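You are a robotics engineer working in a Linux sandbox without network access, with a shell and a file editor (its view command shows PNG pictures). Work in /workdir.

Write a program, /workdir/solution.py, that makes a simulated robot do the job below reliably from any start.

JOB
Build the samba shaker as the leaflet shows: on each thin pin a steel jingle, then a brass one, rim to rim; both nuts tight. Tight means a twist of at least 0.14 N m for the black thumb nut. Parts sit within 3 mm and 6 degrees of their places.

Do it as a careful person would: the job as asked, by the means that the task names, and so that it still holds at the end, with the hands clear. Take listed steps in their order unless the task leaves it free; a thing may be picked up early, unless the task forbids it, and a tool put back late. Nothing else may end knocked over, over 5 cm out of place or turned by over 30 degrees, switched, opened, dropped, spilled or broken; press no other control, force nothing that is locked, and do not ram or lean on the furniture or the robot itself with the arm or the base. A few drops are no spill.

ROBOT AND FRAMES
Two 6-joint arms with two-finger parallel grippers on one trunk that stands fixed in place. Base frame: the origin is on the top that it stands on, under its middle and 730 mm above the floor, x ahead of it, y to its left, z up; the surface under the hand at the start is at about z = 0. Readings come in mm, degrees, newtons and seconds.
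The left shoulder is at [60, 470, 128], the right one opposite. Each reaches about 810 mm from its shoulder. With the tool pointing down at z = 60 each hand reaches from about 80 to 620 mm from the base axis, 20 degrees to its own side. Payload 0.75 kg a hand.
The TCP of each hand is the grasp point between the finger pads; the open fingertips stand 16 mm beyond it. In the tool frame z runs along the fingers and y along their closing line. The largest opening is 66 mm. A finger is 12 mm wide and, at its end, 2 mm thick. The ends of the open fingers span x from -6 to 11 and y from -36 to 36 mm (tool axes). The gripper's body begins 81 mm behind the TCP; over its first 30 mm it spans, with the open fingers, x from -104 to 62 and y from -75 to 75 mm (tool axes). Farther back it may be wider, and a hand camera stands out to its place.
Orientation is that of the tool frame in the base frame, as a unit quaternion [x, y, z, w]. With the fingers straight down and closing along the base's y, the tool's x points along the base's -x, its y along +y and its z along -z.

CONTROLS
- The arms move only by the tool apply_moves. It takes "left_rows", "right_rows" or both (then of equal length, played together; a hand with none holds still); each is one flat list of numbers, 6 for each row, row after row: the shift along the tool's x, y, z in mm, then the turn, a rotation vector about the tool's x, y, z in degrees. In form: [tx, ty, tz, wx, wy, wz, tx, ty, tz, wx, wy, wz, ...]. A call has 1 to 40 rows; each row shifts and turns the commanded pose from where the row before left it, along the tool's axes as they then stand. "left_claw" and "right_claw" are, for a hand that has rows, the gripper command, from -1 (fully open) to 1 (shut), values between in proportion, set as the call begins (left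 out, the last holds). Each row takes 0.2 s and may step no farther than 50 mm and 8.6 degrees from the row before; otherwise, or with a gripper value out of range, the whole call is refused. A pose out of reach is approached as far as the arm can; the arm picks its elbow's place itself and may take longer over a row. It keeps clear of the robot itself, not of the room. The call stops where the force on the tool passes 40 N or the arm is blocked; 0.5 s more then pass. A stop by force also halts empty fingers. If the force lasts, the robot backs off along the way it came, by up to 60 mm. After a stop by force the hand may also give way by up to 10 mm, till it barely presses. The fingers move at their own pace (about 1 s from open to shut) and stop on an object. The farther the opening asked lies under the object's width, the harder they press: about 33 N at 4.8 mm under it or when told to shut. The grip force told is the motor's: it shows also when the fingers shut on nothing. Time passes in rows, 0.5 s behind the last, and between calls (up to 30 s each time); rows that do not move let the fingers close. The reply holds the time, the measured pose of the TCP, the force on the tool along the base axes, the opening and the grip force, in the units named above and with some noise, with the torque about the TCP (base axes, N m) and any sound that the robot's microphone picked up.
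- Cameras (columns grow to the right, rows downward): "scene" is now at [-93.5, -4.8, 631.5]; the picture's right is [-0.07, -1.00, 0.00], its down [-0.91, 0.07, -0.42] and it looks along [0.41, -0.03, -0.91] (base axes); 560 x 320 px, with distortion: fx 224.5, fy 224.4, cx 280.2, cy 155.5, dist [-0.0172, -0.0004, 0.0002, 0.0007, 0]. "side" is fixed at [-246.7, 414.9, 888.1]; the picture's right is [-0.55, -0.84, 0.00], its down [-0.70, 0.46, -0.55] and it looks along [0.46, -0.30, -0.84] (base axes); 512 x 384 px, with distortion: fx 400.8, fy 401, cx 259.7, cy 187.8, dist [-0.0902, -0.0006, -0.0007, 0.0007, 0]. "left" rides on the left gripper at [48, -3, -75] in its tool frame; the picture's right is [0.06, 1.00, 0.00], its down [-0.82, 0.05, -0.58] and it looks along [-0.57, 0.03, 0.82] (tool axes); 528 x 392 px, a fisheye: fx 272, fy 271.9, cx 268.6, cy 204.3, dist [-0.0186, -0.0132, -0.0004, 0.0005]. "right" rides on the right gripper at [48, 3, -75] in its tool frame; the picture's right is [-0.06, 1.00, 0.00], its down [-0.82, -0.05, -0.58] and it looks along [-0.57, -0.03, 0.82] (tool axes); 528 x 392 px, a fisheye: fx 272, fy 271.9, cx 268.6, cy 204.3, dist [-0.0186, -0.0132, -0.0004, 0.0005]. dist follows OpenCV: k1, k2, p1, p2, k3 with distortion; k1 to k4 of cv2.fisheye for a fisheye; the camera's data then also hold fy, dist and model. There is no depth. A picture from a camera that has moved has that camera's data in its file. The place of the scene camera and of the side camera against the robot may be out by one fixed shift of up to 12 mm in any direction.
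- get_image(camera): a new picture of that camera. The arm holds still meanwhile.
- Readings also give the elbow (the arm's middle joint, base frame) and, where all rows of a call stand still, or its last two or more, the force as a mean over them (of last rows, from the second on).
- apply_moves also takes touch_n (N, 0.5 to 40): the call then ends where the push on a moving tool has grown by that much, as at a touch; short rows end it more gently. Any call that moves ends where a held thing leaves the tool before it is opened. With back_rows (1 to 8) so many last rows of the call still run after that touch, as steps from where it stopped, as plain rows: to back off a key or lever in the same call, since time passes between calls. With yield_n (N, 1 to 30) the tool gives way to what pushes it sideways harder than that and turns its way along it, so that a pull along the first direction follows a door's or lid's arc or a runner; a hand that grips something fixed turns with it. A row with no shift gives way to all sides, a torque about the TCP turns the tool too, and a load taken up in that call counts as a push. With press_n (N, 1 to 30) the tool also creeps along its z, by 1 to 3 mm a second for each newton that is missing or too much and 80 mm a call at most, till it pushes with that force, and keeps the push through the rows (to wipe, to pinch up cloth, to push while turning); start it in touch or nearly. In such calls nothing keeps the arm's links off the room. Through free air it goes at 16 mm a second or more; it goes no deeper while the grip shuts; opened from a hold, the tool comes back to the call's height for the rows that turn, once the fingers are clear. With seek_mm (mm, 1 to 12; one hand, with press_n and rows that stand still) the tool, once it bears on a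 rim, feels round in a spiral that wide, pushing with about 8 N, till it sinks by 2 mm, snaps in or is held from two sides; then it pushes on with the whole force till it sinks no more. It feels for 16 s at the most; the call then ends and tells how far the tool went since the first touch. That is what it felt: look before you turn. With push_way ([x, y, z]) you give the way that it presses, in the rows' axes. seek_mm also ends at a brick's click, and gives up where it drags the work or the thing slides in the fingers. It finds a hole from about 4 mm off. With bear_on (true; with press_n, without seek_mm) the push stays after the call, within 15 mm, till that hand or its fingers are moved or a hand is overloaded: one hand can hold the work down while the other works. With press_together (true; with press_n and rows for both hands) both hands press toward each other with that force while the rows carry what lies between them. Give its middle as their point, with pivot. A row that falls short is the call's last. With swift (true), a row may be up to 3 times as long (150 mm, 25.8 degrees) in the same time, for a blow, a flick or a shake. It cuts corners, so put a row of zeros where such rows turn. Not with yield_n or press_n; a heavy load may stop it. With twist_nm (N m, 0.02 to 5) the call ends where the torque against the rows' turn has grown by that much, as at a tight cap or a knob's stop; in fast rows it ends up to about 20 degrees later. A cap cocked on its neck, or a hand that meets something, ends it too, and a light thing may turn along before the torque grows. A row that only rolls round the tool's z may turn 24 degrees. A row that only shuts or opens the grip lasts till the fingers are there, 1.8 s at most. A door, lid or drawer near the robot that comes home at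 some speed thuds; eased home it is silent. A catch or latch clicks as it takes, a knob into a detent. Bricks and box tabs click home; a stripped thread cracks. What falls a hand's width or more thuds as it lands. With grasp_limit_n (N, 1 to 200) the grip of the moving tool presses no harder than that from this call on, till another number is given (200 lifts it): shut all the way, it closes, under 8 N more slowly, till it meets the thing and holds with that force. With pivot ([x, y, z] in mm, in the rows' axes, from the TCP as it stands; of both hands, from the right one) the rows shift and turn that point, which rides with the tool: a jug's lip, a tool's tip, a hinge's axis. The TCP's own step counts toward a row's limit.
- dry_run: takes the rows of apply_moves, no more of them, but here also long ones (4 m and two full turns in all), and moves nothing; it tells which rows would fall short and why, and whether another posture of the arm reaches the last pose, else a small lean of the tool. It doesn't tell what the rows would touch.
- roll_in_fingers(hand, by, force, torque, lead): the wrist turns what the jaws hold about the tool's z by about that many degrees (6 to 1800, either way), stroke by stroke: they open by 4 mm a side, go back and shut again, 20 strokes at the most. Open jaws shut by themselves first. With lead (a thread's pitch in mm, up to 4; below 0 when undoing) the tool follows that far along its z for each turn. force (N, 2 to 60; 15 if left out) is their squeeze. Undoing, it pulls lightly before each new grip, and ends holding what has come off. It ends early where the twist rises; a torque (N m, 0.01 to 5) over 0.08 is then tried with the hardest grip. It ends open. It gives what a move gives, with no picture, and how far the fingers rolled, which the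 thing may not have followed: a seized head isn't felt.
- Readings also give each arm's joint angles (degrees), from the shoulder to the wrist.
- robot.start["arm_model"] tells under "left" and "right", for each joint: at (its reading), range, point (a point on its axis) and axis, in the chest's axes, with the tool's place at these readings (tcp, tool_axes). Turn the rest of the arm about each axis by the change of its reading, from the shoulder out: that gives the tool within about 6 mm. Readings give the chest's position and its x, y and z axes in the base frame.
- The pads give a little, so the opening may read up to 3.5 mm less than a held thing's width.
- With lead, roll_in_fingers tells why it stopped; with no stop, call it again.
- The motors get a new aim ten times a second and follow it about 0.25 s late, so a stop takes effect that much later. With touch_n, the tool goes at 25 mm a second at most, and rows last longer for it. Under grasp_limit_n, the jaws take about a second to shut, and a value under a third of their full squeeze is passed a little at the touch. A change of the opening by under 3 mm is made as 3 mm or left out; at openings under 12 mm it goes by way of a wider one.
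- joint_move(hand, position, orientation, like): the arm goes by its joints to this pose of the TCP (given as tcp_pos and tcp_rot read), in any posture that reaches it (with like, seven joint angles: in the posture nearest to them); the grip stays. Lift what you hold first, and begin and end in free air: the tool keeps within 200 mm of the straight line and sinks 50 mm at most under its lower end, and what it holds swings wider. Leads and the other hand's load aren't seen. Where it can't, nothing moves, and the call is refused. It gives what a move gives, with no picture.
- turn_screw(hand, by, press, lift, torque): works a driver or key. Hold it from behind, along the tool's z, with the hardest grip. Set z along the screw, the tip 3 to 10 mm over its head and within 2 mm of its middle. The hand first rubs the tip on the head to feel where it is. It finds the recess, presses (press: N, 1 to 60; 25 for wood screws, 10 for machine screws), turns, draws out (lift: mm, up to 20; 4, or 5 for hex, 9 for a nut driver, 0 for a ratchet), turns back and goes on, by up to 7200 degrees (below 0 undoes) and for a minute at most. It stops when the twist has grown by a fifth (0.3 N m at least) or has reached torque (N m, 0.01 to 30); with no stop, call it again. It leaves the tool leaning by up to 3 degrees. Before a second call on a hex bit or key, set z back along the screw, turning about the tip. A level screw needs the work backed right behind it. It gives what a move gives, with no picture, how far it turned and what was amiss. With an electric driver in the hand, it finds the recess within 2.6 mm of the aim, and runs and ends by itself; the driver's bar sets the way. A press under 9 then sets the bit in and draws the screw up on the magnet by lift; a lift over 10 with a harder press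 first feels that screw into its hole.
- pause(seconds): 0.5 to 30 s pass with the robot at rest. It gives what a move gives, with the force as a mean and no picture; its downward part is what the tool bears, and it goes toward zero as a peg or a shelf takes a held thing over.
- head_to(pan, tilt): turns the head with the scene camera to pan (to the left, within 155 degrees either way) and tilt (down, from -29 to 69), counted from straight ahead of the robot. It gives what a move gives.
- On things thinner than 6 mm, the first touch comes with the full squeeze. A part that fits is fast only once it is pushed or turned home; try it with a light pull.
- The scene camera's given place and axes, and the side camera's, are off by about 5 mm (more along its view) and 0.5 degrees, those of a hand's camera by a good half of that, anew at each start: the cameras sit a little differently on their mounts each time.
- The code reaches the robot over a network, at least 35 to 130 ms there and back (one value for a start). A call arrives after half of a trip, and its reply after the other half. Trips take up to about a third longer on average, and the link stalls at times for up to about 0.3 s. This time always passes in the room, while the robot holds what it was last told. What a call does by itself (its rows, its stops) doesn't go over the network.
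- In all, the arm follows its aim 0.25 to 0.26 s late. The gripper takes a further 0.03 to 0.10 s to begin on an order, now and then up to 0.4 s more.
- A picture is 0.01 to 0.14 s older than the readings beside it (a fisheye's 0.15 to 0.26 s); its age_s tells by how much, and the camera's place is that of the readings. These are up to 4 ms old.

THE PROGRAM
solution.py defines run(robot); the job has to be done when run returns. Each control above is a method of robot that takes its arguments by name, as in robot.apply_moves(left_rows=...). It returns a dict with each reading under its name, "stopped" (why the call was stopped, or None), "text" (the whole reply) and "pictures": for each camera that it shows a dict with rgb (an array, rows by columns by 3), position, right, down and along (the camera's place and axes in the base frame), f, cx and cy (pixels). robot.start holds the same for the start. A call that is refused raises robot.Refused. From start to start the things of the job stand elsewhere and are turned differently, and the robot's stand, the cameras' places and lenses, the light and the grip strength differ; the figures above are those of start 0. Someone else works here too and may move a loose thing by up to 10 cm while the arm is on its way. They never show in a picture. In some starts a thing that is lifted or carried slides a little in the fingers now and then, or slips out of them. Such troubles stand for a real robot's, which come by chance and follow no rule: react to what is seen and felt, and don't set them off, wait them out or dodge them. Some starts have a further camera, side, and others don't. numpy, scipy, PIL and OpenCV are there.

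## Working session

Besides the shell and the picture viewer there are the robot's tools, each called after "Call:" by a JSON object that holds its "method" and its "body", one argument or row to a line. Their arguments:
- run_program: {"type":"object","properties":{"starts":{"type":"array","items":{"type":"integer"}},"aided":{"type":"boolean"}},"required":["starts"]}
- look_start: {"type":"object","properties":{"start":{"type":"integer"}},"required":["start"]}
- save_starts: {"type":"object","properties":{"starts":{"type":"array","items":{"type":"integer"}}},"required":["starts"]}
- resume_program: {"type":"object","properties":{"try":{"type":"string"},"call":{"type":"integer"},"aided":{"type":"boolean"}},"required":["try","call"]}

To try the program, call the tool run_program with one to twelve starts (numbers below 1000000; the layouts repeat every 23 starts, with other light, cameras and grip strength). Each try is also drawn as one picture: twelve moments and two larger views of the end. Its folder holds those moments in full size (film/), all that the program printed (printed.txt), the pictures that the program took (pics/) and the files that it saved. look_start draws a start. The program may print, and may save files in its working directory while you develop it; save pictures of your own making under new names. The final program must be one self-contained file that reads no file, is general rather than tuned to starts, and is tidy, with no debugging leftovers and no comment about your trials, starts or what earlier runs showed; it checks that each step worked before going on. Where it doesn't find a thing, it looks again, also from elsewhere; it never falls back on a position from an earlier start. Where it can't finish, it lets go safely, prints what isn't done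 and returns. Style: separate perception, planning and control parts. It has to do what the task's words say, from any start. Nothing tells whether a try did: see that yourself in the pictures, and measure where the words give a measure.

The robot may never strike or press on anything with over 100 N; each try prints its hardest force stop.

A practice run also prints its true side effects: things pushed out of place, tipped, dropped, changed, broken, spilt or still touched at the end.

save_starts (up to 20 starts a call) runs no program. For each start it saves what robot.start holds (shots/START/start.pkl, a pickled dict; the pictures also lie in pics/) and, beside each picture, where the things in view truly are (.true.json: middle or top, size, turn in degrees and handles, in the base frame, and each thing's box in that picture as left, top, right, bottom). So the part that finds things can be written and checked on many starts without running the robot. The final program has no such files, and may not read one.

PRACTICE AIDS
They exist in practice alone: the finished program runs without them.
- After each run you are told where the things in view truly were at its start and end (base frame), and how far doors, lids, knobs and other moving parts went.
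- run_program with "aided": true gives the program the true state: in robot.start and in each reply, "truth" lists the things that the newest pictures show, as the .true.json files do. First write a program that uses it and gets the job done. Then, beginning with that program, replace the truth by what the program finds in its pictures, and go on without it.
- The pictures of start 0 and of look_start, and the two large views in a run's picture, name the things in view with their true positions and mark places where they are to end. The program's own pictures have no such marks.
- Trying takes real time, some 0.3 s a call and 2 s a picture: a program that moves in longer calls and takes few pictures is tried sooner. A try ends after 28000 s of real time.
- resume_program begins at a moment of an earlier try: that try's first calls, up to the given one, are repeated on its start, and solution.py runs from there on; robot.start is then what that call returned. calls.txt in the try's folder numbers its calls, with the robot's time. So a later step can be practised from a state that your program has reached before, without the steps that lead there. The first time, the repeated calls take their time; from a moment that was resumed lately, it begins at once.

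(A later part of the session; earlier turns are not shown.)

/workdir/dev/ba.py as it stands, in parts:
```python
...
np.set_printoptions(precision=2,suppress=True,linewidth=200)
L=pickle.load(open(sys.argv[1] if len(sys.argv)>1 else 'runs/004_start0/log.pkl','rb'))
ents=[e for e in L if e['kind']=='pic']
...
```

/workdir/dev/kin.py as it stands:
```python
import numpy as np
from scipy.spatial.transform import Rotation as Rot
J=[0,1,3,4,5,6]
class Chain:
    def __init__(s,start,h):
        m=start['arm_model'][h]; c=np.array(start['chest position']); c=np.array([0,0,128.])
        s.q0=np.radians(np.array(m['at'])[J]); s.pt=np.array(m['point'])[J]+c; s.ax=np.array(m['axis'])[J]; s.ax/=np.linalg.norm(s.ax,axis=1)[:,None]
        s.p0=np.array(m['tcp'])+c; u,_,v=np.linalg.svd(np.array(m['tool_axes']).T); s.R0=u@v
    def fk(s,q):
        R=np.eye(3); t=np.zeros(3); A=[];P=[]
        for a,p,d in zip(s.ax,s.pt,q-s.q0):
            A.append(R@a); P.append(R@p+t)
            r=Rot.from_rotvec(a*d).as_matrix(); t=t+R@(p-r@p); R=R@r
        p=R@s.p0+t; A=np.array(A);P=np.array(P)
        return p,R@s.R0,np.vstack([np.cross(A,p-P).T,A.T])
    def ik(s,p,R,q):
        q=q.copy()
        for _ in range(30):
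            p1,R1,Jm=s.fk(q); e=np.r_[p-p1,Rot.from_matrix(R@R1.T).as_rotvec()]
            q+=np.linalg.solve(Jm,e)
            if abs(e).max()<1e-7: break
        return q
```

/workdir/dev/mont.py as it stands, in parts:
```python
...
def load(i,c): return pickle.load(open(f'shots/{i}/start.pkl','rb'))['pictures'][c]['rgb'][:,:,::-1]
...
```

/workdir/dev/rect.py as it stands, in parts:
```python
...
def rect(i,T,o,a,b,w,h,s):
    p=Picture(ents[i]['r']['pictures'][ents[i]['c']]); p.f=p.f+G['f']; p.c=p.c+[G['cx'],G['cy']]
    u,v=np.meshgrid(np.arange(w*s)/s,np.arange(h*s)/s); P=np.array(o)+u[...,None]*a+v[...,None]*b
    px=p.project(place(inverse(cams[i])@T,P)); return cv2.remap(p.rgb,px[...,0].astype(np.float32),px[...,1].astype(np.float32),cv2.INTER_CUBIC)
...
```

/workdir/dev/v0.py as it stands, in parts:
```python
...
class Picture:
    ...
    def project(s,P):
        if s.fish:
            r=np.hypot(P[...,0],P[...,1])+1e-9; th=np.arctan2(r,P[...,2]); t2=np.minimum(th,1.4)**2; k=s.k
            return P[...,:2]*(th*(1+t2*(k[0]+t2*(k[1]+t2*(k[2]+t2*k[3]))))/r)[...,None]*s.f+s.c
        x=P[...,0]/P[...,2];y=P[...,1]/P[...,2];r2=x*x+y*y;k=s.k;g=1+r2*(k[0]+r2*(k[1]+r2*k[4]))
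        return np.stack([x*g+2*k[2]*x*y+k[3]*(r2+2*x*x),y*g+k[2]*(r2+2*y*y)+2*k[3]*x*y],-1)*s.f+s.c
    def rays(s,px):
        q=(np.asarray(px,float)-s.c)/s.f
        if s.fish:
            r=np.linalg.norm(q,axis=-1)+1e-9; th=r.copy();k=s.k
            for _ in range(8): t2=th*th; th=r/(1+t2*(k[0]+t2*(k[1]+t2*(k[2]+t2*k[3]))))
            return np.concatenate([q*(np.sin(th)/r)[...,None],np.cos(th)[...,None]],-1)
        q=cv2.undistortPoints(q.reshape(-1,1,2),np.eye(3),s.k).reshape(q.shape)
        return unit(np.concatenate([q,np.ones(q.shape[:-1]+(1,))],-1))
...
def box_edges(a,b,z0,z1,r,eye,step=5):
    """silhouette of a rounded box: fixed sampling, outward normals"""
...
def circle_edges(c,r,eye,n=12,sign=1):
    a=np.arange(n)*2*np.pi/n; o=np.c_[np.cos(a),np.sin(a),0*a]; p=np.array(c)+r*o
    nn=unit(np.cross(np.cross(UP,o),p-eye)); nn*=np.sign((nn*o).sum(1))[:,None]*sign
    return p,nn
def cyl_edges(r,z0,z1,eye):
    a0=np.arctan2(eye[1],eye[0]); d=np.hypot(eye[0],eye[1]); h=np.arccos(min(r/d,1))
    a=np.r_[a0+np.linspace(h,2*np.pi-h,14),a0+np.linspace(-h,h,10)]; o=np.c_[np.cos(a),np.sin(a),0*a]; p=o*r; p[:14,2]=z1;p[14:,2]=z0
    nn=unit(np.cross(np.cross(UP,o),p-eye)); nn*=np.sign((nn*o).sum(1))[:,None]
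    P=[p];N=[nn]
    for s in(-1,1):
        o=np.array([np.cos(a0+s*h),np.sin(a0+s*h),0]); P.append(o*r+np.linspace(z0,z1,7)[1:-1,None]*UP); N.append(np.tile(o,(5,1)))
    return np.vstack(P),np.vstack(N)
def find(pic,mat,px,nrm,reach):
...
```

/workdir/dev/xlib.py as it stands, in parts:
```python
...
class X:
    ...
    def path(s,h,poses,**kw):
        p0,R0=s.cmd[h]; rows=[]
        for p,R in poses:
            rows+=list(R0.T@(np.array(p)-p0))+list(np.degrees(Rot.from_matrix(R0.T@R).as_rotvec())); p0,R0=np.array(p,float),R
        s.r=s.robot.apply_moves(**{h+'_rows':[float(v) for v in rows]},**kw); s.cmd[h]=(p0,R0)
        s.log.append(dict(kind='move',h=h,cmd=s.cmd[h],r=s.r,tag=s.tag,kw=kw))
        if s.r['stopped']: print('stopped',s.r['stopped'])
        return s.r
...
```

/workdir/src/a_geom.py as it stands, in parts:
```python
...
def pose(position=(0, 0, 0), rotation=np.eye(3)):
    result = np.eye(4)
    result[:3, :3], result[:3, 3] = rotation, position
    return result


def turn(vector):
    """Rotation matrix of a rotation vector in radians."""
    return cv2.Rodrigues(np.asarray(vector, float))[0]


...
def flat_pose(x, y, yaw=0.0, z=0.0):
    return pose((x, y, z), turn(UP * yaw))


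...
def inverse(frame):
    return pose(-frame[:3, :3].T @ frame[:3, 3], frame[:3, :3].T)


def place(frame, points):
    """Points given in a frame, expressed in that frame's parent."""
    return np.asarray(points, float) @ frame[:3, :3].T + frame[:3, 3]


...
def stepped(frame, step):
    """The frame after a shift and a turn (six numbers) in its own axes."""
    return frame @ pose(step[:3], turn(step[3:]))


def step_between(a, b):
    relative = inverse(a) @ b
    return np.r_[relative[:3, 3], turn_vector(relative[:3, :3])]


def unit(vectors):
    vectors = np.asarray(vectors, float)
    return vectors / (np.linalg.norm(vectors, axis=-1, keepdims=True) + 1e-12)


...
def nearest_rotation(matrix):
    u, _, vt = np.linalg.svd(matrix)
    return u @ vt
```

```bash
cd /workdir; cat > dev/ba2.py <<'E'
import sys,pickle; sys.path.insert(0,'dev')
from v0 import *
np.set_printoptions(precision=2,suppress=True,linewidth=200)
run=sys.argv[1]
L=pickle.load(open(run+'/log.pkl','rb')); T=L[0]['r']['truth']
ents=[e for e in L if e['kind']=='pic' and e['c'] in('left','right')]
F=[t for t in T if 'frame' in t['name']][0]; Rr=[t for t in T if 'rail' in t['name']][0]; S=[t for t in T if 'spacer' in t['name']]
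B=[]
for n in('steel','brass'):
    j=[t for t in T if n in t['name']]; B.append(list(np.mean([t['centre'][:2] for t in j],0))+[j[0]['yaw']])
G=dict(bar_a=155,bar_b=18,bar_h=12,bar_r=.7,rail_a=155,rail_b=18,rail_r=.5,rb=3.8,rs=3.1,board_h=10,board_a=68,board_r=1,sp_r=8,f=0,cx=0,cy=0,k1=0)
ns=len(G)
G.update(fx=F['centre'][0],fy=F['centre'][1],fa=F['yaw'],rx=Rr['centre'][0],ry=Rr['centre'][1],ra=Rr['yaw'],b1x=B[0][0],b1y=B[0][1],b1a=B[0][2],b2x=B[1][0],b2y=B[1][1],b2a=B[1][2])
for i,s in enumerate(S): G['s%dx'%(i+1)],G['s%dy'%(i+1)]=s['centre'][:2]
names=list(G); g0=np.array([G[k] for k in names],float)
sig=np.array([ {'f':1,'cx':1,'cy':1,'k1':.005}.get(k,0.4 if names.index(k)>=ns else 2) for k in names])
def edges(g,cam):
    G=dict(zip(names,g)); out=[]
    def add(mat,T,fn,tag):
        eye=place(inverse(T),cam[:3,3]); p,n=fn(eye); out.append((mat,place(T,p),n@T[:3,:3].T,tag))
    add('green',flat_pose(G['fx'],G['fy'],np.radians(G['fa'])),lambda e:box_edges(G['bar_a'],G['bar_b'],0,G['bar_h'],G['bar_r'],e),'bar')
    T=flat_pose(G['rx'],G['ry'],np.radians(G['ra']))
    add('yellow',T,lambda e:box_edges(G['rail_a'],G['rail_b'],0,10,G['rail_r'],e),'rail')
    for x,r in((0,'rb'),(135,'rb'),(-135,'rb'),(95,'rs'),(-95,'rs'),(40,'rs'),(-40,'rs')):
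        add('yellow',T,lambda e:circle_edges([x,0,10],G[r],e,8,-1),'hole')
    for b in('b1','b2'): add('wood',flat_pose(G[b+'x'],G[b+'y'],np.radians(G[b+'a'])),lambda e:box_edges(G['board_a'],G['board_a'],0,G['board_h'],G['board_r'],e),'board')
    for b in('s1','s2','s3'): add('red',flat_pose(G[b+'x'],G[b+'y']),lambda e:cyl_edges(G['sp_r'],0,30,e),'sp')
    return out
pics=[Picture(e['r']['pictures'][e['c']]) for e in ents]; cams=[p.read.copy() for p in pics]
for p in pics: p.f0=p.f.copy();p.c0=p.c.copy();p.k0=p.k.copy()
def setk(p,g):
    i=names.index('f'); p.f=p.f0+g[i]; p.c=p.c0+g[i+1:i+3]; p.k=p.k0+[g[i+3],0,0,0]
def lin(p,cam,g,reach,shared):
    setk(p,g); E=edges(g,cam); ci=inverse(cam)
    P=np.vstack([e[1] for e in E]);N=np.vstack([e[2] for e in E]); mats=np.concatenate([[e[0]]*len(e[1]) for e in E]); tags=np.concatenate([[e[3]]*len(e[1]) for e in E])
    Pc=place(ci,P); px=p.project(Pc); 
    Tn=np.cross(N,P-cam[:3,3]); t=unit(p.project(place(ci,P+0.05*unit(Tn)))-px); n=np.c_[-t[:,1],t[:,0]]; n*=np.sign((n*(p.project(place(ci,P+.05*N))-px)).sum(1))[:,None]
    vis=(px>0).all(1)&(px<[p.w,p.h]).all(1)&(Pc[:,2]>0); d=np.zeros(len(P)); ok=vis.copy()
    for m in set(mats[vis]):
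        i=vis&(mats==m); d[i],o,dk=find(p,m,px[i],n[i],reach); ok[i]=o&((dk<0.5)|(tags[i]=='hole')|((tags[i]=='bar')&(abs(abs(place(inverse(flat_pose(g[ns],g[ns+1],np.radians(g[ns+2]))),P[i])[:,0])-g[0])<1)))
    if reach>4: ok&=tags!='hole'
    Jc=np.stack([((p.project(place(inverse(stepped(cam,np.eye(6)[k]*1e-4)),P))-px)*n).sum(1)/1e-4 for k in range(6)],1)
    Jg=np.zeros((len(P),len(g)))
    if shared:
        for k in range(len(g)):
            g1=g.copy();g1[k]+=1e-4; setk(p,g1); P1=np.vstack([e[1] for e in edges(g1,cam)])
            if len(P1)==len(P): Jg[:,k]=((p.project(place(ci,P1))-px)*n).sum(1)/1e-4
        setk(p,g)
    return Jc[ok],Jg[ok],d[ok],px,n,ok,vis,tags[ok]
g=g0.copy()
def coarse(p,cam):
    pts={}
    for m,k,h in(('green',ns,12),('yellow',ns+3,10)):
        pts[m]=place(inverse(cam)@flat_pose(g[k],g[k+1],np.radians(g[k+2])),[(x,y,h) for x in np.linspace(-152,152,25) for y in(-14,0,14)])
    best=[]
    for r in itertools.product(np.arange(-9,9.1,1),np.arange(-9,9.1,1),np.arange(-6,6.1,2)):
        R=turn(np.radians(r)); s=0
        for m,P in pts.items():
            px=p.project(P@R).round().astype(int); ok=(px>=0).all(1)&(px<[p.w,p.h]).all(1); px=px[ok]; s+=(p.m[m][px[:,1],px[:,0]]+.5*p.m['dark'][px[:,1],px[:,0]]-.6).sum()
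        best.append((s-0.02*np.dot(r,r),r))
    return stepped(cam,np.r_[0,0,0,np.radians(max(best)[1])])
for i,p in enumerate(pics):
    cams[i]=coarse(p,cams[i])
    for reach in(20,15,15,10,10,8,6,6,4,4):
        Jc,_,d,*_=lin(p,cams[i],g,reach,False); x=np.zeros(6); W=np.diag(1/np.r_[[10]*3,[.06]*3]**2); e=step_between(cams[i],p.read)
        for _ in range(6):
            w=1/(1+((d-Jc@x)/(reach/4))**2)/(reach/2)**2; x=np.linalg.solve(Jc.T@(Jc*w[:,None])+W,Jc.T@(w*d)+W@e)
        cams[i]=stepped(cams[i],x)
for it in range(7):
    n=len(g); H=np.diag(1/sig**2); b=H@(g0-g); S=[]; res=[]; info=[]
    for i,p in enumerate(pics):
        reach=(10,8,6,4,3,3,3)[it]; Jc,Jg,d,*_=lin(p,cams[i],g,reach,True); w=1/(1+(d/(reach/6))**2); res.append((len(d),np.median(abs(d))))
        A=Jc.T@(Jc*w[:,None])+np.diag(1/np.r_[[50]*3,[.3]*3]**2); Bm=Jc.T@(Jg*w[:,None]); a=Jc.T@(w*d); Ai=np.linalg.inv(A); info.append(A)
        if it<3 or res[-1][1]<.3: H+=Jg.T@(Jg*w[:,None])-Bm.T@Ai@Bm; b+=Jg.T@(w*d)-Bm.T@Ai@a
        S.append((Ai,Bm,a))
    x=np.linalg.solve(H,b); g+=x
    for i,(Ai,Bm,a) in enumerate(S): cams[i]=stepped(cams[i],Ai@(a-Bm@x))
print({k:round(float(v),2) for k,v in zip(names,g)}, g[names.index('k1')]); print(' '.join('%d/%.2f'%r for r in res))
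pickle.dump((g,names,cams,ents,res,info,L[0]['r']),open(run+'/ba.pkl','wb'))
E
python3 dev/ba2.py runs/005_start1 & python3 dev/ba2.py runs/005_start10; wait
cat > dev/kfit.py <<'E'
import sys,pickle; sys.path.insert(0,'dev')
from v0 import *
from kin import *
from scipy.optimize import least_squares
np.set_printoptions(precision=2,suppress=True,linewidth=200)
for run in sys.argv[1:]:
  g,names,cams,ents,res,info,start=pickle.load(open(run+'/ba.pkl','rb'))
  for h in('left','right'):
    C=Chain(start,h); D=[]
    for cam,e,r,A in zip(cams,ents,res,info):
        if e['c']!=h or r[1]>.25 or r[0]<100: continue
        d=e['r']['pictures'][h]; read=pose(d['position'],nearest_rotation(np.array([d['right'],d['down'],d['along']]).T))
        la=e['last']; tcp=pose(la[h+'_tcp_pos'],Rot.from_quat(la[h+'_tcp_rot']).as_matrix()); D.append([cam,read,tcp,np.radians(np.array(la[h+'_joint angles'])[J]),A])
    M=np.array([inverse(d[2])@d[1] for d in D]); mount=pose(M[:,:3,3].mean(0),nearest_rotation(M[:,:3,:3].mean(0)))
    print(run,h,len(D),'mount',mount[:3,3],'spread',M[:,:3,3].std(0))
    for d in D: t=d[1]@inverse(mount); d[3]=C.ik(t[:3,3],t[:3,:3],d[3])
    def feats(q):
        p,R,Jm=C.fk(q); com=p-R[:,2]*110; Jc=Jm[:3]+np.cross(Jm[3:].T,com-p).T
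        tau=-Jc[2]/500
        return tau
    def model(x,q,mode):
        dq=np.radians(x[:6]); tau=feats(q)
        if mode>=1: dq=dq+np.radians(np.r_[0,x[12:16],0])*tau
        if mode>=2: dq=dq+np.radians(x[16:22])*(q-C.q0)
        p,R,_=C.fk(q+dq); T=stepped(pose(p,R)@mount,np.r_[x[6:9],np.radians(x[9:12])])
        if mode>=3:
            b=pose([60,470 if h=='left' else -470,0]); T=b@pose(x[22:25],turn(np.radians([x[25],x[26],0])))@inverse(b)@T
        return T
    for mode in range(4):
        def f(x):
            r=[]
            for cam,read,tcp,q,A in D:
                cov=np.linalg.inv(A)*0.3**2+np.diag(np.r_[[.2]*3,[.0005]*3]**2); r+=list(np.linalg.cholesky(np.linalg.inv(cov)).T@step_between(cam,model(x,q,mode)))
            return np.r_[r,x/np.r_[[3]*6,[3]*3,[.4]*3,[2]*4,[1]*6,[3]*3,.5,.5]]
        s=least_squares(f,np.zeros(27),loss='soft_l1',f_scale=2); E=np.array([step_between(d[0],model(s.x,d[3],mode)) for d in D]); E[:,3:]*=57.3
        print(' mode',mode,'cost %.0f'%s.cost,'rms',E.std(0),'med',np.median(abs(E),0)); print('     ',s.x[:(12,16,22,27)[mode]])
E
python3 dev/kfit.py runs/005_start1 runs/005_start10
```

```text
{'bar_a': 154.32, 'bar_b': 17.9, 'bar_h': 12.4, 'bar_r': 2.56, 'rail_a': 154.71, 'rail_b': 17.72, 'rail_r': 0.27, 'rb': 3.05, 'rs': 2.76, 'board_h': 9.64, 'board_a': 67.8, 'board_r': 1.35, 'sp_r': 7.32, 'f': 0.15, 'cx': 0.73, 'cy': -0.48, 'k1': -0.0, 'fx': 309.18, 'fy': -30.37, 'fa': -90.02, 'rx': 444.02, 'ry': -102.11, 'ra': -67.0, 'b1x': 455.95, 'b1y': 162.78, 'b1a': -84.11, 'b2x': 413.99, 'b2y': -381.38, 'b2a': -90.68, 's1x': 123.85, 's1y': 122.19, 's2x': 223.99, 's2y': -107.15, 's3x': 221.52, 's3y': -505.96} -0.0011995205072435466
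242/0.11 455/0.13 485/0.26 332/0.14 451/0.18 309/0.19 319/0.16 313/0.20 466/0.34 483/0.28 454/0.14 472/0.17 384/0.16 398/0.28 320/0.27 308/0.10 412/0.12 457/0.13 478/0.19 282/0.20 488/0.19 361/0.18 374/0.24 284/0.15 315/0.35 365/0.12 386/0.17 355/0.18 315/0.11 316/0.14 356/0.15 355/0.17 382/0.16 333/0.15 379/0.17 299/0.16 338/0.15 325/0.18 380/0.17 359/0.15 303/0.12 382/0.15 361/0.11 365/0.16 339/0.12 391/0.16 349/0.17 297/0.13 381/0.13 307/0.13 357/0.15 341/0.14
{'bar_a': 154.7, 'bar_b': 17.96, 'bar_h': 13.04, 'bar_r': 3.0, 'rail_a': 154.83, 'rail_b': 17.72, 'rail_r': -0.18, 'rb': 3.25, 'rs': 2.18, 'board_h': 9.96, 'board_a': 68.17, 'board_r': 1.95, 'sp_r': 7.21, 'f': 0.59, 'cx': -0.05, 'cy': -0.63, 'k1': -0.0, 'fx': 221.98, 'fy': 99.34, 'fa': 94.6, 'rx': 339.51, 'ry': -129.08, 'ra': -91.7, 'b1x': 364.83, 'b1y': 231.96, 'b1a': -88.96, 'b2x': 483.99, 'b2y': -306.25, 'b2a': -83.65, 's1x': 356.79, 's1y': 66.71, 's2x': 104.45, 's2y': -105.38, 's3x': 296.94, 's3y': -351.05} -0.001819559825086367
270/0.17 416/0.20 331/0.13 213/0.19 247/0.17 388/0.22 365/0.20 409/0.22 323/0.20 339/0.21 461/0.37 517/0.21 300/0.11 258/0.12 421/0.17 240/0.10 339/0.26 329/0.18 239/0.13 274/0.17 457/0.18 416/0.19 226/0.21 224/0.19 510/0.18 330/0.15 405/0.19 240/0.30 343/0.16 270/0.20 262/0.13 322/0.17 340/0.20 227/0.18 351/0.20 267/0.22 338/0.21 297/0.20 283/0.21 280/0.14 276/0.20 285/0.18 287/0.23 260/0.13 343/0.21 374/0.25 284/0.16 308/0.16 315/0.23 354/0.18 266/0.12 265/0.23
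runs/005_start1 left 20 mount [ 47.02  -2.49 -74.95] spread [0.28 0.32 0.14]
 mode 0 cost 190 rms [0.54 0.77 0.58 0.11 0.11 0.09] med [0.46 0.49 0.32 0.05 0.09 0.07]
      [ 0.32 -0.01 -0.37 -0.48  0.15  0.8   1.05 -0.79  2.83 -0.15  0.05 -0.  ]
 mode 1 cost 187 rms [0.55 0.77 0.58 0.11 0.11 0.09] med [0.5  0.47 0.25 0.06 0.08 0.07]
      [ 0.31  0.11 -0.3  -0.47  0.12  0.8   1.05 -0.67  2.57 -0.18  0.05  0.   -0.1  -0.12  2.28  0.34]
 mode 2 cost 174 rms [0.5  0.72 0.58 0.11 0.12 0.08] med [0.42 0.48 0.26 0.06 0.09 0.05]
      [ 0.32  0.21 -0.05 -0.47  0.04  0.8   1.03 -0.72  1.91 -0.2   0.06  0.01 -0.15 -0.46  0.47  0.16 -0.25 -0.09 -0.09 -0.55 -0.05  0.01]
 mode 3 cost 84 rms [0.46 0.46 0.31 0.08 0.08 0.06] med [0.27 0.19 0.14 0.03 0.04 0.03]
      [ 0.18 -0.65 -0.41 -0.82  0.2   0.71  1.44 -0.4   1.68 -0.32  0.17  0.07  0.   -0.27  0.05 -1.41 -0.17 -0.1  -0.06  0.01 -0.15  0.   -4.58  0.04 -0.77  0.47  0.86]
runs/005_start1 right 26 mount [ 47.41   2.85 -74.16] spread [0.18 0.18 0.16]
 mode 0 cost 195 rms [0.69 0.69 0.43 0.08 0.11 0.05] med [0.48 0.46 0.32 0.06 0.07 0.03]
      [-0.1   0.    0.13  0.81 -0.63 -2.79  2.41 -0.96  1.23 -0.44  0.34  0.13]
 mode 1 cost 189 rms [0.68 0.67 0.39 0.09 0.11 0.05] med [0.46 0.49 0.26 0.06 0.08 0.04]
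      [-0.09 -0.22  0.6   0.8  -0.55 -2.78  2.32 -1.2   1.62 -0.43  0.35  0.13  0.23 -0.89 -0.02  0.98]
 mode 2 cost 181 rms [0.69 0.64 0.4  0.08 0.1  0.05] med [0.48 0.42 0.28 0.06 0.08 0.04]
      [-0.12  0.22  0.2   0.81 -0.69 -2.75  2.39 -1.    1.54 -0.43  0.34  0.13 -0.36 -0.06 -0.66 -1.19  0.07  0.27 -0.09  0.   -0.28  0.06]
 mode 3 cost 159 rms [0.67 0.59 0.38 0.08 0.11 0.05] med [0.48 0.48 0.21 0.06 0.08 0.04]
      [-0.06  1.32 -0.62  0.79 -0.82 -2.76  2.47 -1.58  3.05 -0.41  0.31  0.11 -0.95  0.75 -0.45  0.31 -0.12  0.5   0.06 -0.08 -0.    0.01 -1.54 -1.86  3.33  0.14 -0.06]
runs/005_start10 left 24 mount [ 47.9   -2.99 -75.06] spread [0.24 0.47 0.15]
 mode 0 cost 247 rms [0.68 0.62 0.75 0.11 0.13 0.07] med [0.34 0.57 0.47 0.07 0.06 0.05]
      [ 0.22  0.27 -0.39 -1.29  0.3  -0.24  2.27 -2.01 -4.74 -0.23 -0.27 -0.22]
 mode 1 cost 208 rms [0.65 0.57 0.65 0.1  0.13 0.07] med [0.3  0.44 0.35 0.06 0.08 0.05]
      [ 0.21  0.66 -0.13 -1.26  0.18 -0.25  2.27 -1.7  -5.52 -0.27 -0.24 -0.21 -0.41 -0.36 -4.4   0.22]
 mode 2 cost 190 rms [0.61 0.52 0.61 0.1  0.13 0.07] med [0.24 0.4  0.36 0.06 0.07 0.05]
      [ 0.23  0.79 -0.26 -1.27  0.35 -0.24  2.38 -1.75 -5.34 -0.26 -0.24 -0.21 -0.49 -0.47 -0.26  0.93 -0.05  0.25  0.2   0.86  0.26  0.  ]
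 mode 3 cost 139 rms [0.64 0.39 0.43 0.08 0.14 0.06] med [0.32 0.31 0.25 0.04 0.07 0.03]
      [ 0.41  0.41 -0.03 -1.53  0.32  0.    2.12 -1.15 -6.32 -0.29 -0.19 -0.17 -0.35 -0.59 -0.52  1.17 -0.07  0.26  0.15  0.71  0.19 -0.01 -0.18 -0.38 -1.15 -0.01  0.38]
runs/005_start10 right 25 mount [ 47.8    2.97 -74.48] spread [0.24 0.14 0.17]
 mode 0 cost 314 rms [0.94 0.85 0.58 0.08 0.1  0.09] med [0.74 0.5  0.54 0.05 0.07 0.06]
      [ 0.37 -0.62  1.12  1.18 -2.6   6.14  1.36 -1.45  0.78  0.06 -0.19 -0.06]
 mode 1 cost 278 rms [0.82 0.74 0.43 0.11 0.09 0.08] med [0.59 0.52 0.38 0.06 0.05 0.07]
      [ 0.36 -1.38  1.91  1.19 -2.36  6.14  1.46 -2.24  2.49  0.12 -0.21 -0.08  0.63 -1.5   2.77  2.74]
 mode 2 cost 267 rms [0.8  0.69 0.48 0.1  0.1  0.07] med [0.52 0.61 0.38 0.07 0.05 0.06]
      [ 0.38 -0.93  1.6   1.18 -2.52  6.17  1.42 -2.12  2.33  0.12 -0.22 -0.08  0.1  -0.8   0.49 -0.01 -0.04  0.11 -0.21 -0.39 -0.4   0.03]
 mode 3 cost 121 rms [0.55 0.43 0.31 0.07 0.09 0.05] med [0.41 0.35 0.27 0.04 0.08 0.03]
      [-0.25 -1.21  0.16  1.21 -2.    5.51  0.34  0.02  1.21  0.11 -0.18 -0.04  0.78 -0.44 -0.34 -1.82 -0.06 -0.31  0.12  0.63 -0.01  0.   -7.68 -3.12 -2.38 -0.48  0.15]
```

```bash
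cd /workdir; cat > dev/fing.py <<'E'
import sys,pickle; sys.path.insert(0,'dev')
from v0 import *
np.set_printoptions(precision=1,suppress=True,linewidth=200)
# corners of the finger outlines, triangulated between the two (mirror) fingers, averaged over starts
out=[]
for i in range(23):
    s=pickle.load(open(f'shots/{i}/start.pkl','rb'))
    for h in('left','right'):
        p=Picture(s['pictures'][h]); tool=pose(s[h+'_tcp_pos'],Rotation.from_quat(s[h+'_tcp_rot']).as_matrix()); M=inverse(tool)@p.read
        m=(cv2.GaussianBlur(p.l,(0,0),.5)<0.55).astype(np.uint8); n,lab=cv2.connectedComponents(m); R=[]
        for seed,sg in(((150,215),-1),((400,220),1)):
            ys,xs=np.nonzero((lab==lab[seed[1],seed[0]])&(np.abs(np.arange(528)-268-sg*100)<45)[None]&(np.arange(392)>115)[:,None])
            k=np.argmin(ys+0.6*sg*xs); R.append(M[:3,:3]@p.rays([xs[k],ys[k]]))
        A=np.c_[R[0],-R[1]]; t=np.linalg.lstsq(A,[0,-66,0],rcond=None)[0]; out.append(M[:3,3]+(R[0]*t[0]+R[1]*t[1])/2)
out=np.array(out); print(np.median(out,0),1.48*np.median(abs(out-np.median(out,0)),0))
L=pickle.load(open('runs/004_start0/log.pkl','rb')); E=[e for e in L if e['kind']=='pic'][-4:]; ims=[]
for e in (E[3],E[0],E[1]):
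    p=Picture(e['r']['pictures']['left']); im=(255*(p.rgb/255)**.5).astype(np.uint8)[...,::-1]; im=cv2.resize(im[120:392,0:290],None,fx=2.2,fy=2.2,interpolation=cv2.INTER_CUBIC)
    for x in range(0,290,20):
        for y in range(120,392,20): cv2.circle(im,(int(x*2.2+.6),int((y-120)*2.2+.6)),1,(0,0,255) if x%100 and y%100 else (0,255,0),-1)
    ims.append(im)
a=np.hstack(ims)
s=pickle.load(open('shots/0/start.pkl','rb')); b=cv2.resize(s['pictures']['side']['rgb'][0:200,0:400,::-1],None,fx=2.4,fy=2.4,interpolation=cv2.INTER_CUBIC)
L=pickle.load(open('runs/005_start1/log.pkl','rb')); e=[e for e in L if e['kind']=='pic'][1]; c=cv2.resize(e['r']['pictures']['side']['rgb'][0:200,60:457,::-1],None,fx=2.4,fy=2.4,interpolation=cv2.INTER_CUBIC)
b=np.hstack([b,c]); w=min(a.shape[1],b.shape[1]); cv2.imwrite('view/a.png',np.vstack([a[:,:w],b[:,:w]]))
E
python3 dev/fing.py
```

```text
[ 9.4 -0.3 16.1] [2.9 2.1 3.4]
```

View /workdir/view/a.png

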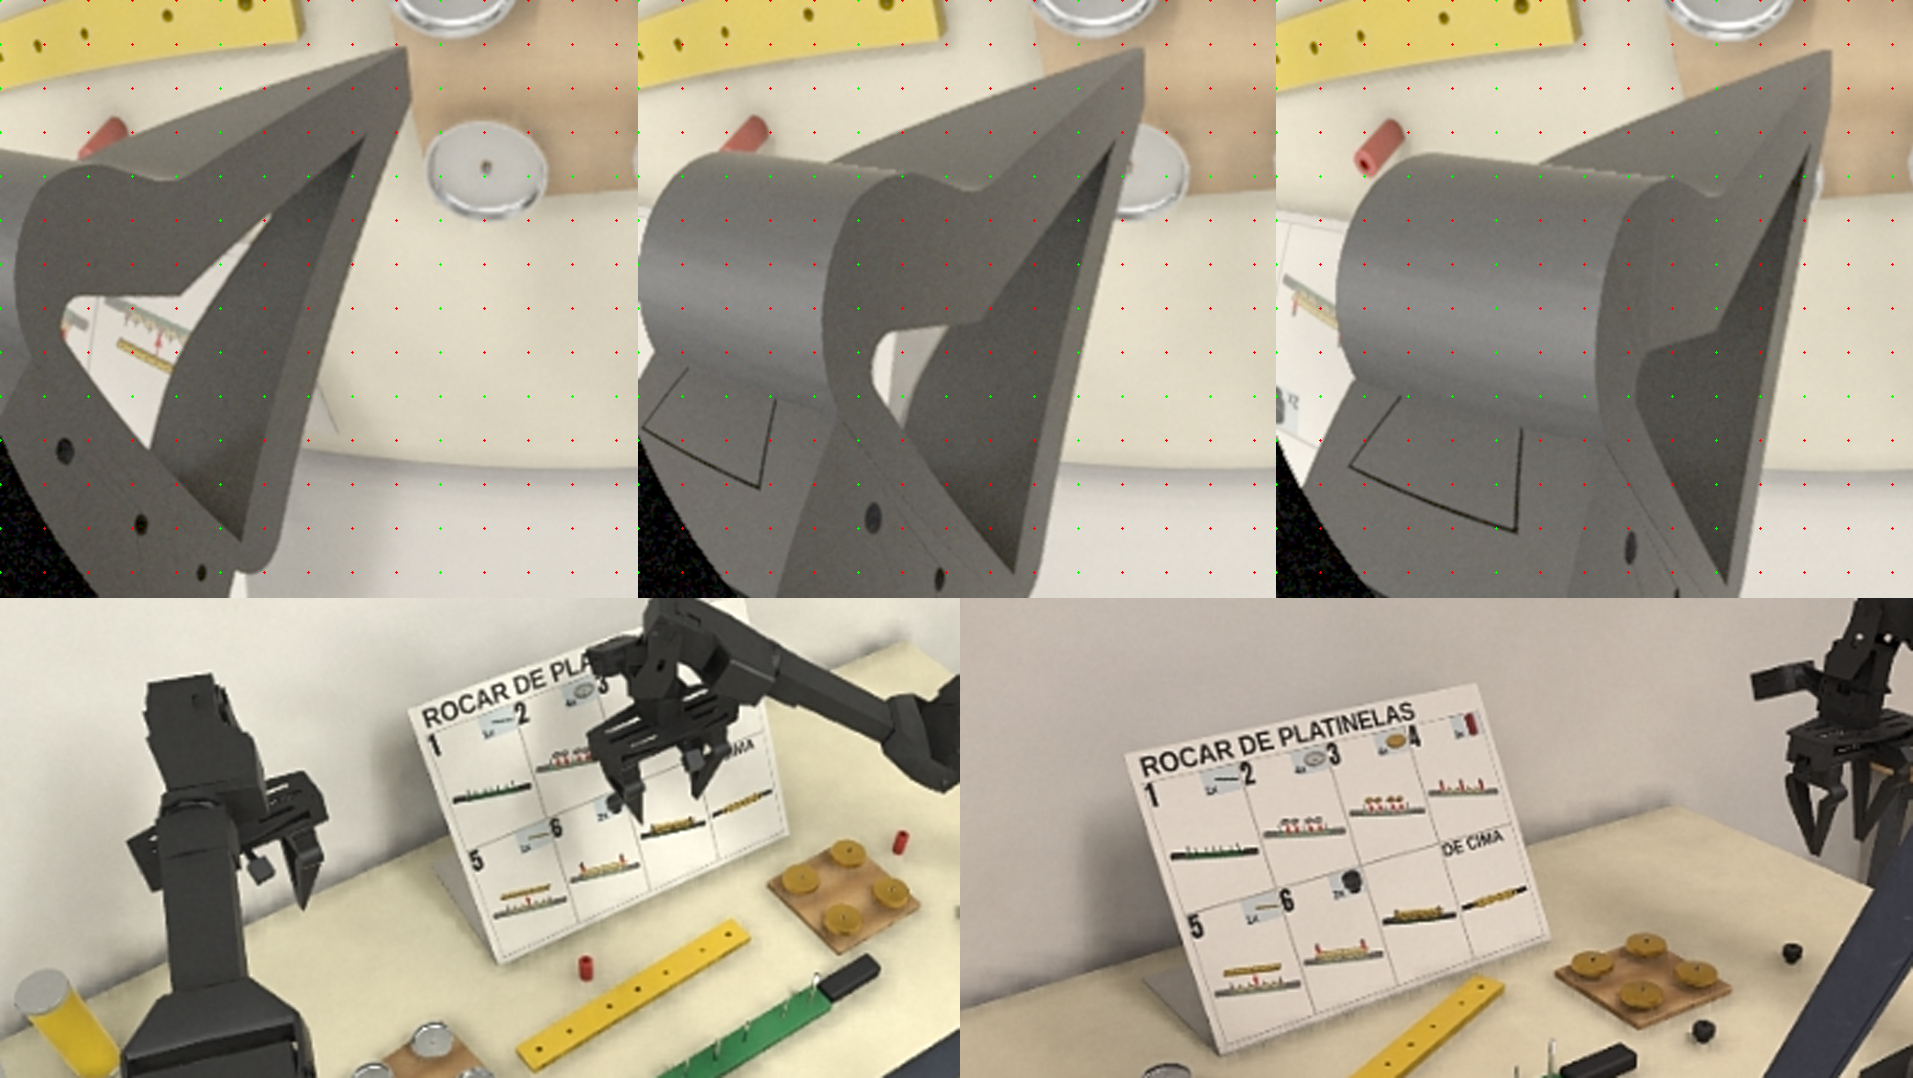

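```bash
cd /workdir; cat > src/b_picture.py <<'E'

# ======================================================================================
# PERCEPTION: pictures, outlines and model fitting
# ======================================================================================


def ramp(values, low, high):
    return np.clip((values - low) / (high - low), 0, 1)


def sample(image, pixels):
    """Bilinear samples at an (n, m, 2) array of pixel positions."""
    pixels = np.nan_to_num(pixels).astype(np.float32)
    return cv2.remap(image, pixels[..., 0], pixels[..., 1], cv2.INTER_LINEAR,
                     borderMode=cv2.BORDER_REPLICATE)


class Picture:
    """One camera picture: its lens, and how much each pixel looks like each material."""

    def __init__(self, data):
        self.rgb = np.asarray(data["rgb"], np.float32)
        self.size = np.array(self.rgb.shape[1::-1])
        self.focal = np.array([data["f"], data.get("fy", data["f"])])
        self.centre = np.array([data["cx"], data["cy"]])
        self.dist = np.asarray(data.get("dist", np.zeros(5)), float)
        self.fisheye = data.get("model") == "fisheye"
        axes = np.array([data["right"], data["down"], data["along"]]).T
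        self.told = pose(data["position"], nearest_rotation(axes))
        self.camera = self.told
        self.lit = np.ones(self.rgb.shape[:2], np.float32)
        if self.fisheye:
            border = (self.rgb.max(2) < 12).astype(np.uint8)
            rows, columns = np.indices(border.shape)
            border[np.hypot(columns - self.centre[0], rows - self.centre[1]) < 0.97 * self.focal[0]] = 0
            self.lit -= cv2.dilate(border, np.ones((13, 13), np.uint8))
        self.free = self.lit.copy()
        self._classify(self._table_colour())

    def _table_colour(self):
        grid = np.stack(np.meshgrid(*(np.arange(0, n, 4) for n in self.size)), -1).reshape(-1, 2)
        spots, colours = self.on_level(grid, 0), self.rgb[grid[:, 1], grid[:, 0]]
        pale = (colours.min(1) > 0.55 * colours.max(1)) & (colours[:, 1] > 60)
        near = pale & (abs(spots[:, 0] - 150) < 330) & (abs(spots[:, 1]) < 560)
        colours = colours[near if near.sum() > 200 else pale if pale.any() else slice(None)]
        colours = colours[colours[:, 1] >= np.percentile(colours[:, 1], 35)]
        blueness = colours[:, 2] / (colours[:, 1] + 1)
        return np.median(colours[blueness <= np.percentile(blueness, 30) + 0.04], 0)

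    def _classify(self, table):
        self.linear = ((self.rgb / table) ** LIGHT_GAMMA).astype(np.float32)
        relative = (cv2.GaussianBlur(self.rgb, (0, 0), 0.7) + 4) / (table + 4)
        red = np.log(relative[..., 0] / relative[..., 1])
        blue = np.log(relative[..., 2] / relative[..., 1])
        light = relative.max(2)
        seen = ramp(light, 0.14, 0.26)
        dark = ramp(light, 0.55, 0.3)
        self.materials = {
            "green": ramp(red, -0.15, -0.4) * ramp(light, 0.1, 0.2),
            "red": ramp(red, 0.35, 0.65) * ramp(blue, -0.55, -0.35) * seen,
            "yellow": ramp(blue, -0.38, -0.7) * ramp(red, -0.15, 0) * ramp(red, 0.7, 0.55) * seen,
            "wood": ramp(red, 0.1, 0.2) * ramp(red, 0.75, 0.6) * ramp(blue, -0.65, -0.5) * seen,
            "grey": ramp(blue, 0.0, 0.09) * ramp(abs(red), 0.2, 0.12) * ramp(light, 0.3, 0.42),
            "black": dark * ramp(abs(red), 0.35, 0.22) * ramp(blue, -0.3, -0.12),
            "table": ramp(abs(red), 0.14, 0.08) * ramp(blue, 0.1, 0.05) * ramp(blue, -0.3, -0.2)
            * (1 - dark),
        }
        self.materials = {name: image.astype(np.float32) for name, image in self.materials.items()}

    def project(self, points):
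        """Pixels of points that are given in the camera's frame."""
        k = self.dist
        if self.fisheye:
            radius = np.hypot(points[..., 0], points[..., 1]) + 1e-9
            angle = np.arctan2(radius, points[..., 2])
            a = np.minimum(angle, 1.4) ** 2
            bent = angle * (1 + a * (k[0] + a * (k[1] + a * (k[2] + a * k[3]))))
            return points[..., :2] * (bent / radius)[..., None] * self.focal + self.centre
        x, y = (points[..., i] / np.maximum(points[..., 2], 1e-3) for i in (0, 1))
        a = np.minimum(x * x + y * y, 3.0)
        gain = 1 + a * (k[0] + a * (k[1] + a * k[4]))
        bent = np.stack([x * gain + 2 * k[2] * x * y + k[3] * (a + 2 * x * x),
                         y * gain + k[2] * (a + 2 * y * y) + 2 * k[3] * x * y], -1)
        return bent * self.focal + self.centre

    def pixels(self, points):
        """Pixels of points that are given in the base frame."""
        return self.project(place(inverse(self.camera), points))

    def rays(self, pixels):
        """Directions of sight in the base frame for an (n, 2) array of pixels."""
        flat = ((np.asarray(pixels, float) - self.centre) / self.focal).reshape(-1, 2)
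        if self.fisheye:
            k, bent = self.dist, np.linalg.norm(flat, axis=1) + 1e-9
            angle = bent
            for _ in range(6):
                a = np.minimum(angle, 1.4) ** 2
                angle = bent / (1 + a * (k[0] + a * (k[1] + a * (k[2] + a * k[3]))))
            rays = np.c_[flat * (np.sin(angle) / bent)[:, None], np.cos(angle)]
        else:
            flat = cv2.undistortPoints(flat[:, None], np.eye(3), self.dist)[:, 0]
            rays = unit(np.c_[flat, np.ones(len(flat))])
        return rays @ self.camera[:3, :3].T

    def on_level(self, pixels, height):
        """Where the pixels' rays meet a level plane."""
        rays, eye = self.rays(pixels), self.camera[:3, 3]
        return eye + rays * ((height - eye[2]) / np.minimum(rays[:, 2], -1e-3))[:, None]

    def shows(self, pixels):
        """Which pixels lie in the picture and are not hidden."""
        inside = ((pixels > 4) & (pixels < self.size - 5)).all(-1)
        whole = np.clip(np.nan_to_num(pixels).round().astype(int), 0, self.size - 1)
        return inside & (self.free[whole[..., 1], whole[..., 0]] > 0)

    def region(self, shape, where, margin=0):
        """Mask of the pixels that a shape covers, grown or shrunk by a margin in pixels."""
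        mask = np.zeros(self.rgb.shape[:2], np.uint8)
        points, _ = shape.silhouette(where, self.camera, 0.02)
        cv2.fillPoly(mask, [np.clip(self.pixels(points), -3000, 3000).round().astype(np.int32)], 1)
        kernel = cv2.getStructuringElement(cv2.MORPH_ELLIPSE, (2 * abs(margin) + 1,) * 2)
        return (cv2.dilate if margin >= 0 else cv2.erode)(mask, kernel) > 0

    def hide(self, shape, where, margin=3):
        self.free[self.region(shape, where, margin)] = 0


class Shape:
    """A convex body of one material, with round holes (x, y, z, radius) in its top."""

    def __init__(self, vertices, material, holes=()):
        self.vertices = np.asarray(vertices, float)
        self.material, self.holes = material, holes

    def silhouette(self, where, camera, spacing):
        """Points along the outline, about `spacing` radians apart, and their outward normals."""
        eye, vertices = camera[:3, 3], place(where, self.vertices)
        sights = unit(vertices - eye)
        view = -UP if sights[:, 2].max() < -0.05 else unit(sights.mean(0))
        side = unit(np.cross(view, camera[:3, 0]))
        flat = sights @ np.c_[side, np.cross(view, side)] / np.maximum(sights @ view, 0.02)[:, None]
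        ring = cv2.convexHull(flat.astype(np.float32), returnPoints=False)[:, 0]
        start, end = ring, np.roll(ring, -1)
        normals = unit(np.cross(sights[start], sights[end]))
        normals *= np.sign(np.einsum("ij,ij->i", normals, vertices[start] - vertices.mean(0)))[:, None]
        arcs = np.arccos(np.clip(np.einsum("ij,ij->i", sights[start], sights[end]), -1, 1)) + 1e-9
        ends = np.cumsum(arcs)
        count = int(np.clip(ends[-1] / spacing, 24, 400))
        along = (np.arange(count) + 0.5) / count * ends[-1]
        edge = np.searchsorted(ends, along)
        share = 1 - (ends[edge] - along) / arcs[edge]
        ranges = np.linalg.norm(vertices - eye, axis=1)
        near, far = share * ranges[start][edge], (1 - share) * ranges[end][edge]
        weight = (near / (near + far))[:, None]
        return vertices[start][edge] * (1 - weight) + vertices[end][edge] * weight, normals[edge]

    def hole_edges(self, where, camera):
        """Points on the holes' rims, with normals that point away from the material."""
        edges = [circle_edge(where, camera, hole[:3], hole[3], 10) for hole in self.holes]
        return np.vstack([e[0] for e in edges]), -np.vstack([e[1] for e in edges])


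def circle_edge(where, camera, centre, radius, count):
    """Points on a circle about a body's z axis, with their outward normals as a camera sees them."""
    angles = np.arange(count) * 2 * np.pi / count
    outward = np.c_[np.cos(angles), np.sin(angles), np.zeros(count)] @ where[:3, :3].T
    points = place(where, centre) + radius * outward
    normals = unit(np.cross(np.cross(where[:3, 2], outward), points - camera[:3, 3]))
    return points, normals * np.sign(np.einsum("ij,ij->i", normals, outward))[:, None]


def box(half_length, half_width, height, bevel=0.0):
    corners = []
    for x, y, z in itertools.product((-1, 1), (-1, 1), (0, 1)):
        for cut in (1 - np.eye(3)) * bevel:
            corners.append((x * (half_length - cut[0]), y * (half_width - cut[1]), abs(z * height - cut[2])))
    return np.array(corners)


def lathe(*profile):
    angles = np.arange(48) * np.pi / 24
    return np.array([(r * np.cos(a), r * np.sin(a), z) for r, z in profile for a in angles])


def edge_terms(picture, points, normals, where):
    """Pixels and pixel normals of edge points, and how a step of the body moves the edges."""
    pixels = picture.pixels(points)
    slopes = np.stack([picture.pixels(points + 0.01 * axis) - pixels for axis in np.eye(3)], -1) / 0.01
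    tangents = np.einsum("nij,nj->ni", slopes, np.cross(normals, points - picture.camera[:3, 3]))
    across = unit(np.c_[-tangents[:, 1], tangents[:, 0]])
    gradient = np.einsum("ni,nij->nj", across, slopes)
    sign = np.sign(np.einsum("nj,nj->n", gradient, normals))[:, None]
    gradient = (gradient * sign) @ where[:3, :3]
    return pixels, across * sign, np.c_[gradient, np.cross(place(inverse(where), points), gradient)]


def find_edges(picture, material, pixels, across, reach):
    """How far outward of each pixel the material ends, and whether it clearly does."""
    steps = np.arange(-reach - 3, reach + 3.01, 0.5)
    amount = sample(picture.materials[material], pixels[:, None] + steps[:, None] * across[:, None])
    total = np.cumsum(np.c_[np.zeros(len(pixels)), amount], 1)
    k = np.arange(6, len(steps) - 6)
    drop = (total[:, k] - total[:, k - 5] - total[:, k + 6] + total[:, k + 1]) / 5
    best = np.argmax(drop - 0.25 * (steps[k] / reach) ** 2, 1)
    found = drop[np.arange(len(best)), best] > 0.4
    offsets, contrast = sharpen_edges(picture, pixels, across, steps[k][best])
    return offsets, found & (contrast > 0.1)


def sharpen_edges(picture, pixels, across, offsets):
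    """Moves each offset to where the colour is halfway between the edge's two sides."""
    window = np.arange(-2.5, 2.51, 0.5)
    for _ in range(3):
        colours = sample(picture.linear, pixels[:, None] + (offsets[:, None] + window)[..., None] * across[:, None])
        outside = colours[:, -2:].mean(1)
        change = colours[:, :2].mean(1) - outside
        share = np.einsum("nsc,nc->ns", colours - outside[:, None], change) / ((change ** 2).sum(1) + 1e-6)[:, None]
        offsets = offsets + np.clip(np.clip(share[:, 1:-1], -0.1, 1.1).sum(1) * 0.5 - 2.25, -1, 1)
    level = colours.mean(1).sum(1) / 3 + 0.05
    return offsets, np.linalg.norm(change, axis=1) / np.sqrt(level)
E
cat > dev/P.py <<'E'
import sys,pickle,glob,json
LIGHT_GAMMA=2.2
for f in sorted(glob.glob('/workdir/src/[ab]_*.py')): exec(compile(open(f).read(),f,'exec'))
np.set_printoptions(precision=2,suppress=True,linewidth=200)
E
cat > dev/fing2.py <<'E'
exec(open('dev/P.py').read())
from scipy.optimize import least_squares
# data: edge pixels of the finger outline near the tip
items=[]
for i in range(23):
    s=pickle.load(open(f'shots/{i}/start.pkl','rb'))
    for h in('left','right'): items.append((s['pictures'][h],s,h,(i,h)))
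L=pickle.load(open('runs/004_start0/log.pkl','rb'))
for e in [e for e in L if e['kind']=='pic'][-4:]:
    if e['last']['left_grip_width']>5: items.append((e['r']['pictures']['left'],e['last'],'left',(0,'left')))
D=[]
for d,r,h,key in items:
    p=Picture(d); tool=pose(r[h+'_tcp_pos'],Rotation.from_quat(r[h+'_tcp_rot']).as_matrix()); p.camera=inverse(tool)@p.told; D.append((p,r[h+'_grip_width'],key))
keys=sorted({d[2] for d in D})
def shape(v,w,sg):
    xa,xb,z,y0,t0,xd,t1,xc,y1=v
    V=np.array([(xa,y0,z),(xb,y0,z),(xb,y0+t0,z),(xc,y1,-20),(xd,y1,-20),(xd,y1+t1,-20)]); V[:,1]=(V[:,1]+w/2)*sg
    return Shape(V,'black')
v=np.array([1,9.4,16,0,2,16,18,-9,0.]); off={k:np.zeros(3) for k in keys}
for it,reach in enumerate((20,20,14,10,6,4,4,3,3,3)):
    rows=[];rhs=[]
    for p,w,key in D:
        for sg in(-1,1):
            T=pose(off[key]); S=shape(v,w,sg); P,N=S.silhouette(T,p.camera,0.008); k=(P[:,2]-off[key][2])>-6; P,N=P[k],N[k]
            px,ac,Jm=edge_terms(p,P,N,T); d,ok=find_edges(p,'black',px,ac,reach)
            # shape derivative: barycentric weights of the two nearest ends
            V=S.vertices+off[key]; best=np.full(len(P),1e9); W=np.zeros((len(P),6))
            for a,b in itertools.combinations(range(6),2):
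                t=np.clip((P-V[a])@(V[b]-V[a])/((V[b]-V[a])@(V[b]-V[a])),0,1); e=np.linalg.norm(V[a]+t[:,None]*(V[b]-V[a])-P,axis=1); m=e<best; best[m]=e[m]; W[m]=0; W[m,a]=1-t[m]; W[m,b]=t[m]
            Jv=np.stack([np.einsum('ni,ni->n',Jm[:,:3],W@(shape(v+np.eye(9)[j],w,sg).vertices-S.vertices)) for j in range(9)],1)
            R=np.zeros((len(P),9+3*len(keys))); R[:,:9]=Jv*(it>2); j=9+3*keys.index(key); R[:,j:j+3]=Jm[:,:3]; rows.append(R[ok]); rhs.append(d[ok])
    A=np.vstack(rows); d=np.concatenate(rhs); x=np.zeros(A.shape[1]); pr=np.r_[1/np.array([3,3,.3,2,2,5,5,5,2.])**2,np.full(3*len(keys),1/2.5**2)]
    cur=np.r_[0,0,v[2]-16,np.zeros(6),np.concatenate([off[k] for k in keys])]
    for _ in range(5):
        w=1/(1+((d-A@x)/(reach/6))**2)*2; x=np.linalg.solve(A.T@(A*w[:,None])+np.diag(pr),A.T@(w*d)-pr*cur)
    v+=x[:9]
    for j,k in enumerate(keys): off[k]=off[k]+x[9+3*j:12+3*j]
    O=np.array(list(off.values())); print(v,np.median(abs(d)).round(2),len(d),O.mean(0),O.std(0))
print({k:off[k] for k in keys if k[0] in(1,10)})
E
python3 dev/fing2.py
```

```text
[ 1.   9.4 16.   0.   2.  16.  18.  -9.   0. ] 4.25 5423 [-0.72 -0.29  1.28] [2.23 1.82 2.24]
[ 1.   9.4 16.   0.   2.  16.  18.  -9.   0. ] 0.42 5505 [-0.79 -0.31  1.44] [2.25 1.86 2.37]
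[ 1.   9.4 16.   0.   2.  16.  18.  -9.   0. ] 0.41 5496 [-0.79 -0.31  1.43] [2.25 1.86 2.37]
[ -1.1    8.88  16.27  -0.15   1.88  15.89  15.69 -13.01   2.44] 0.41 5492 [-0.06 -0.31  0.4 ] [2.25 1.88 2.38]
[ -1.25   8.77  16.32  -0.1    1.85  15.89  14.65 -13.77   3.21] 0.28 5939 [-0.01 -0.31  0.49] [2.26 1.88 2.38]
[ -1.22   8.81  16.29  -0.13   1.8   15.87  14.68 -13.86   3.26] 0.18 5950 [ 0.   -0.31  0.44] [2.26 1.88 2.37]
[ -1.19   8.83  16.27  -0.15   1.79  15.86  14.8  -13.84   3.25] 0.18 5965 [ 0.   -0.31  0.41] [2.26 1.88 2.38]
[ -1.12   8.91  16.21  -0.19   1.75  15.85  14.94 -13.8    3.22] 0.17 5974 [ 0.   -0.31  0.32] [2.26 1.87 2.39]
[ -1.08   8.93  16.19  -0.22   1.78  15.88  14.94 -13.73   3.18] 0.17 5995 [ 0.   -0.31  0.29] [2.26 1.87 2.4 ]
[ -1.07   8.93  16.19  -0.22   1.78  15.88  14.94 -13.72   3.18] 0.17 5989 [ 0.   -0.31  0.28] [2.26 1.87 2.4 ]
{(1, 'left'): array([ 1.01, -1.19, -2.8 ]), (1, 'right'): array([ 1.01, -2.1 , -1.97]), (10, 'left'): array([-3.41, -1.03,  1.45]), (10, 'right'): array([ 1.31,  0.55, -4.03])}
```

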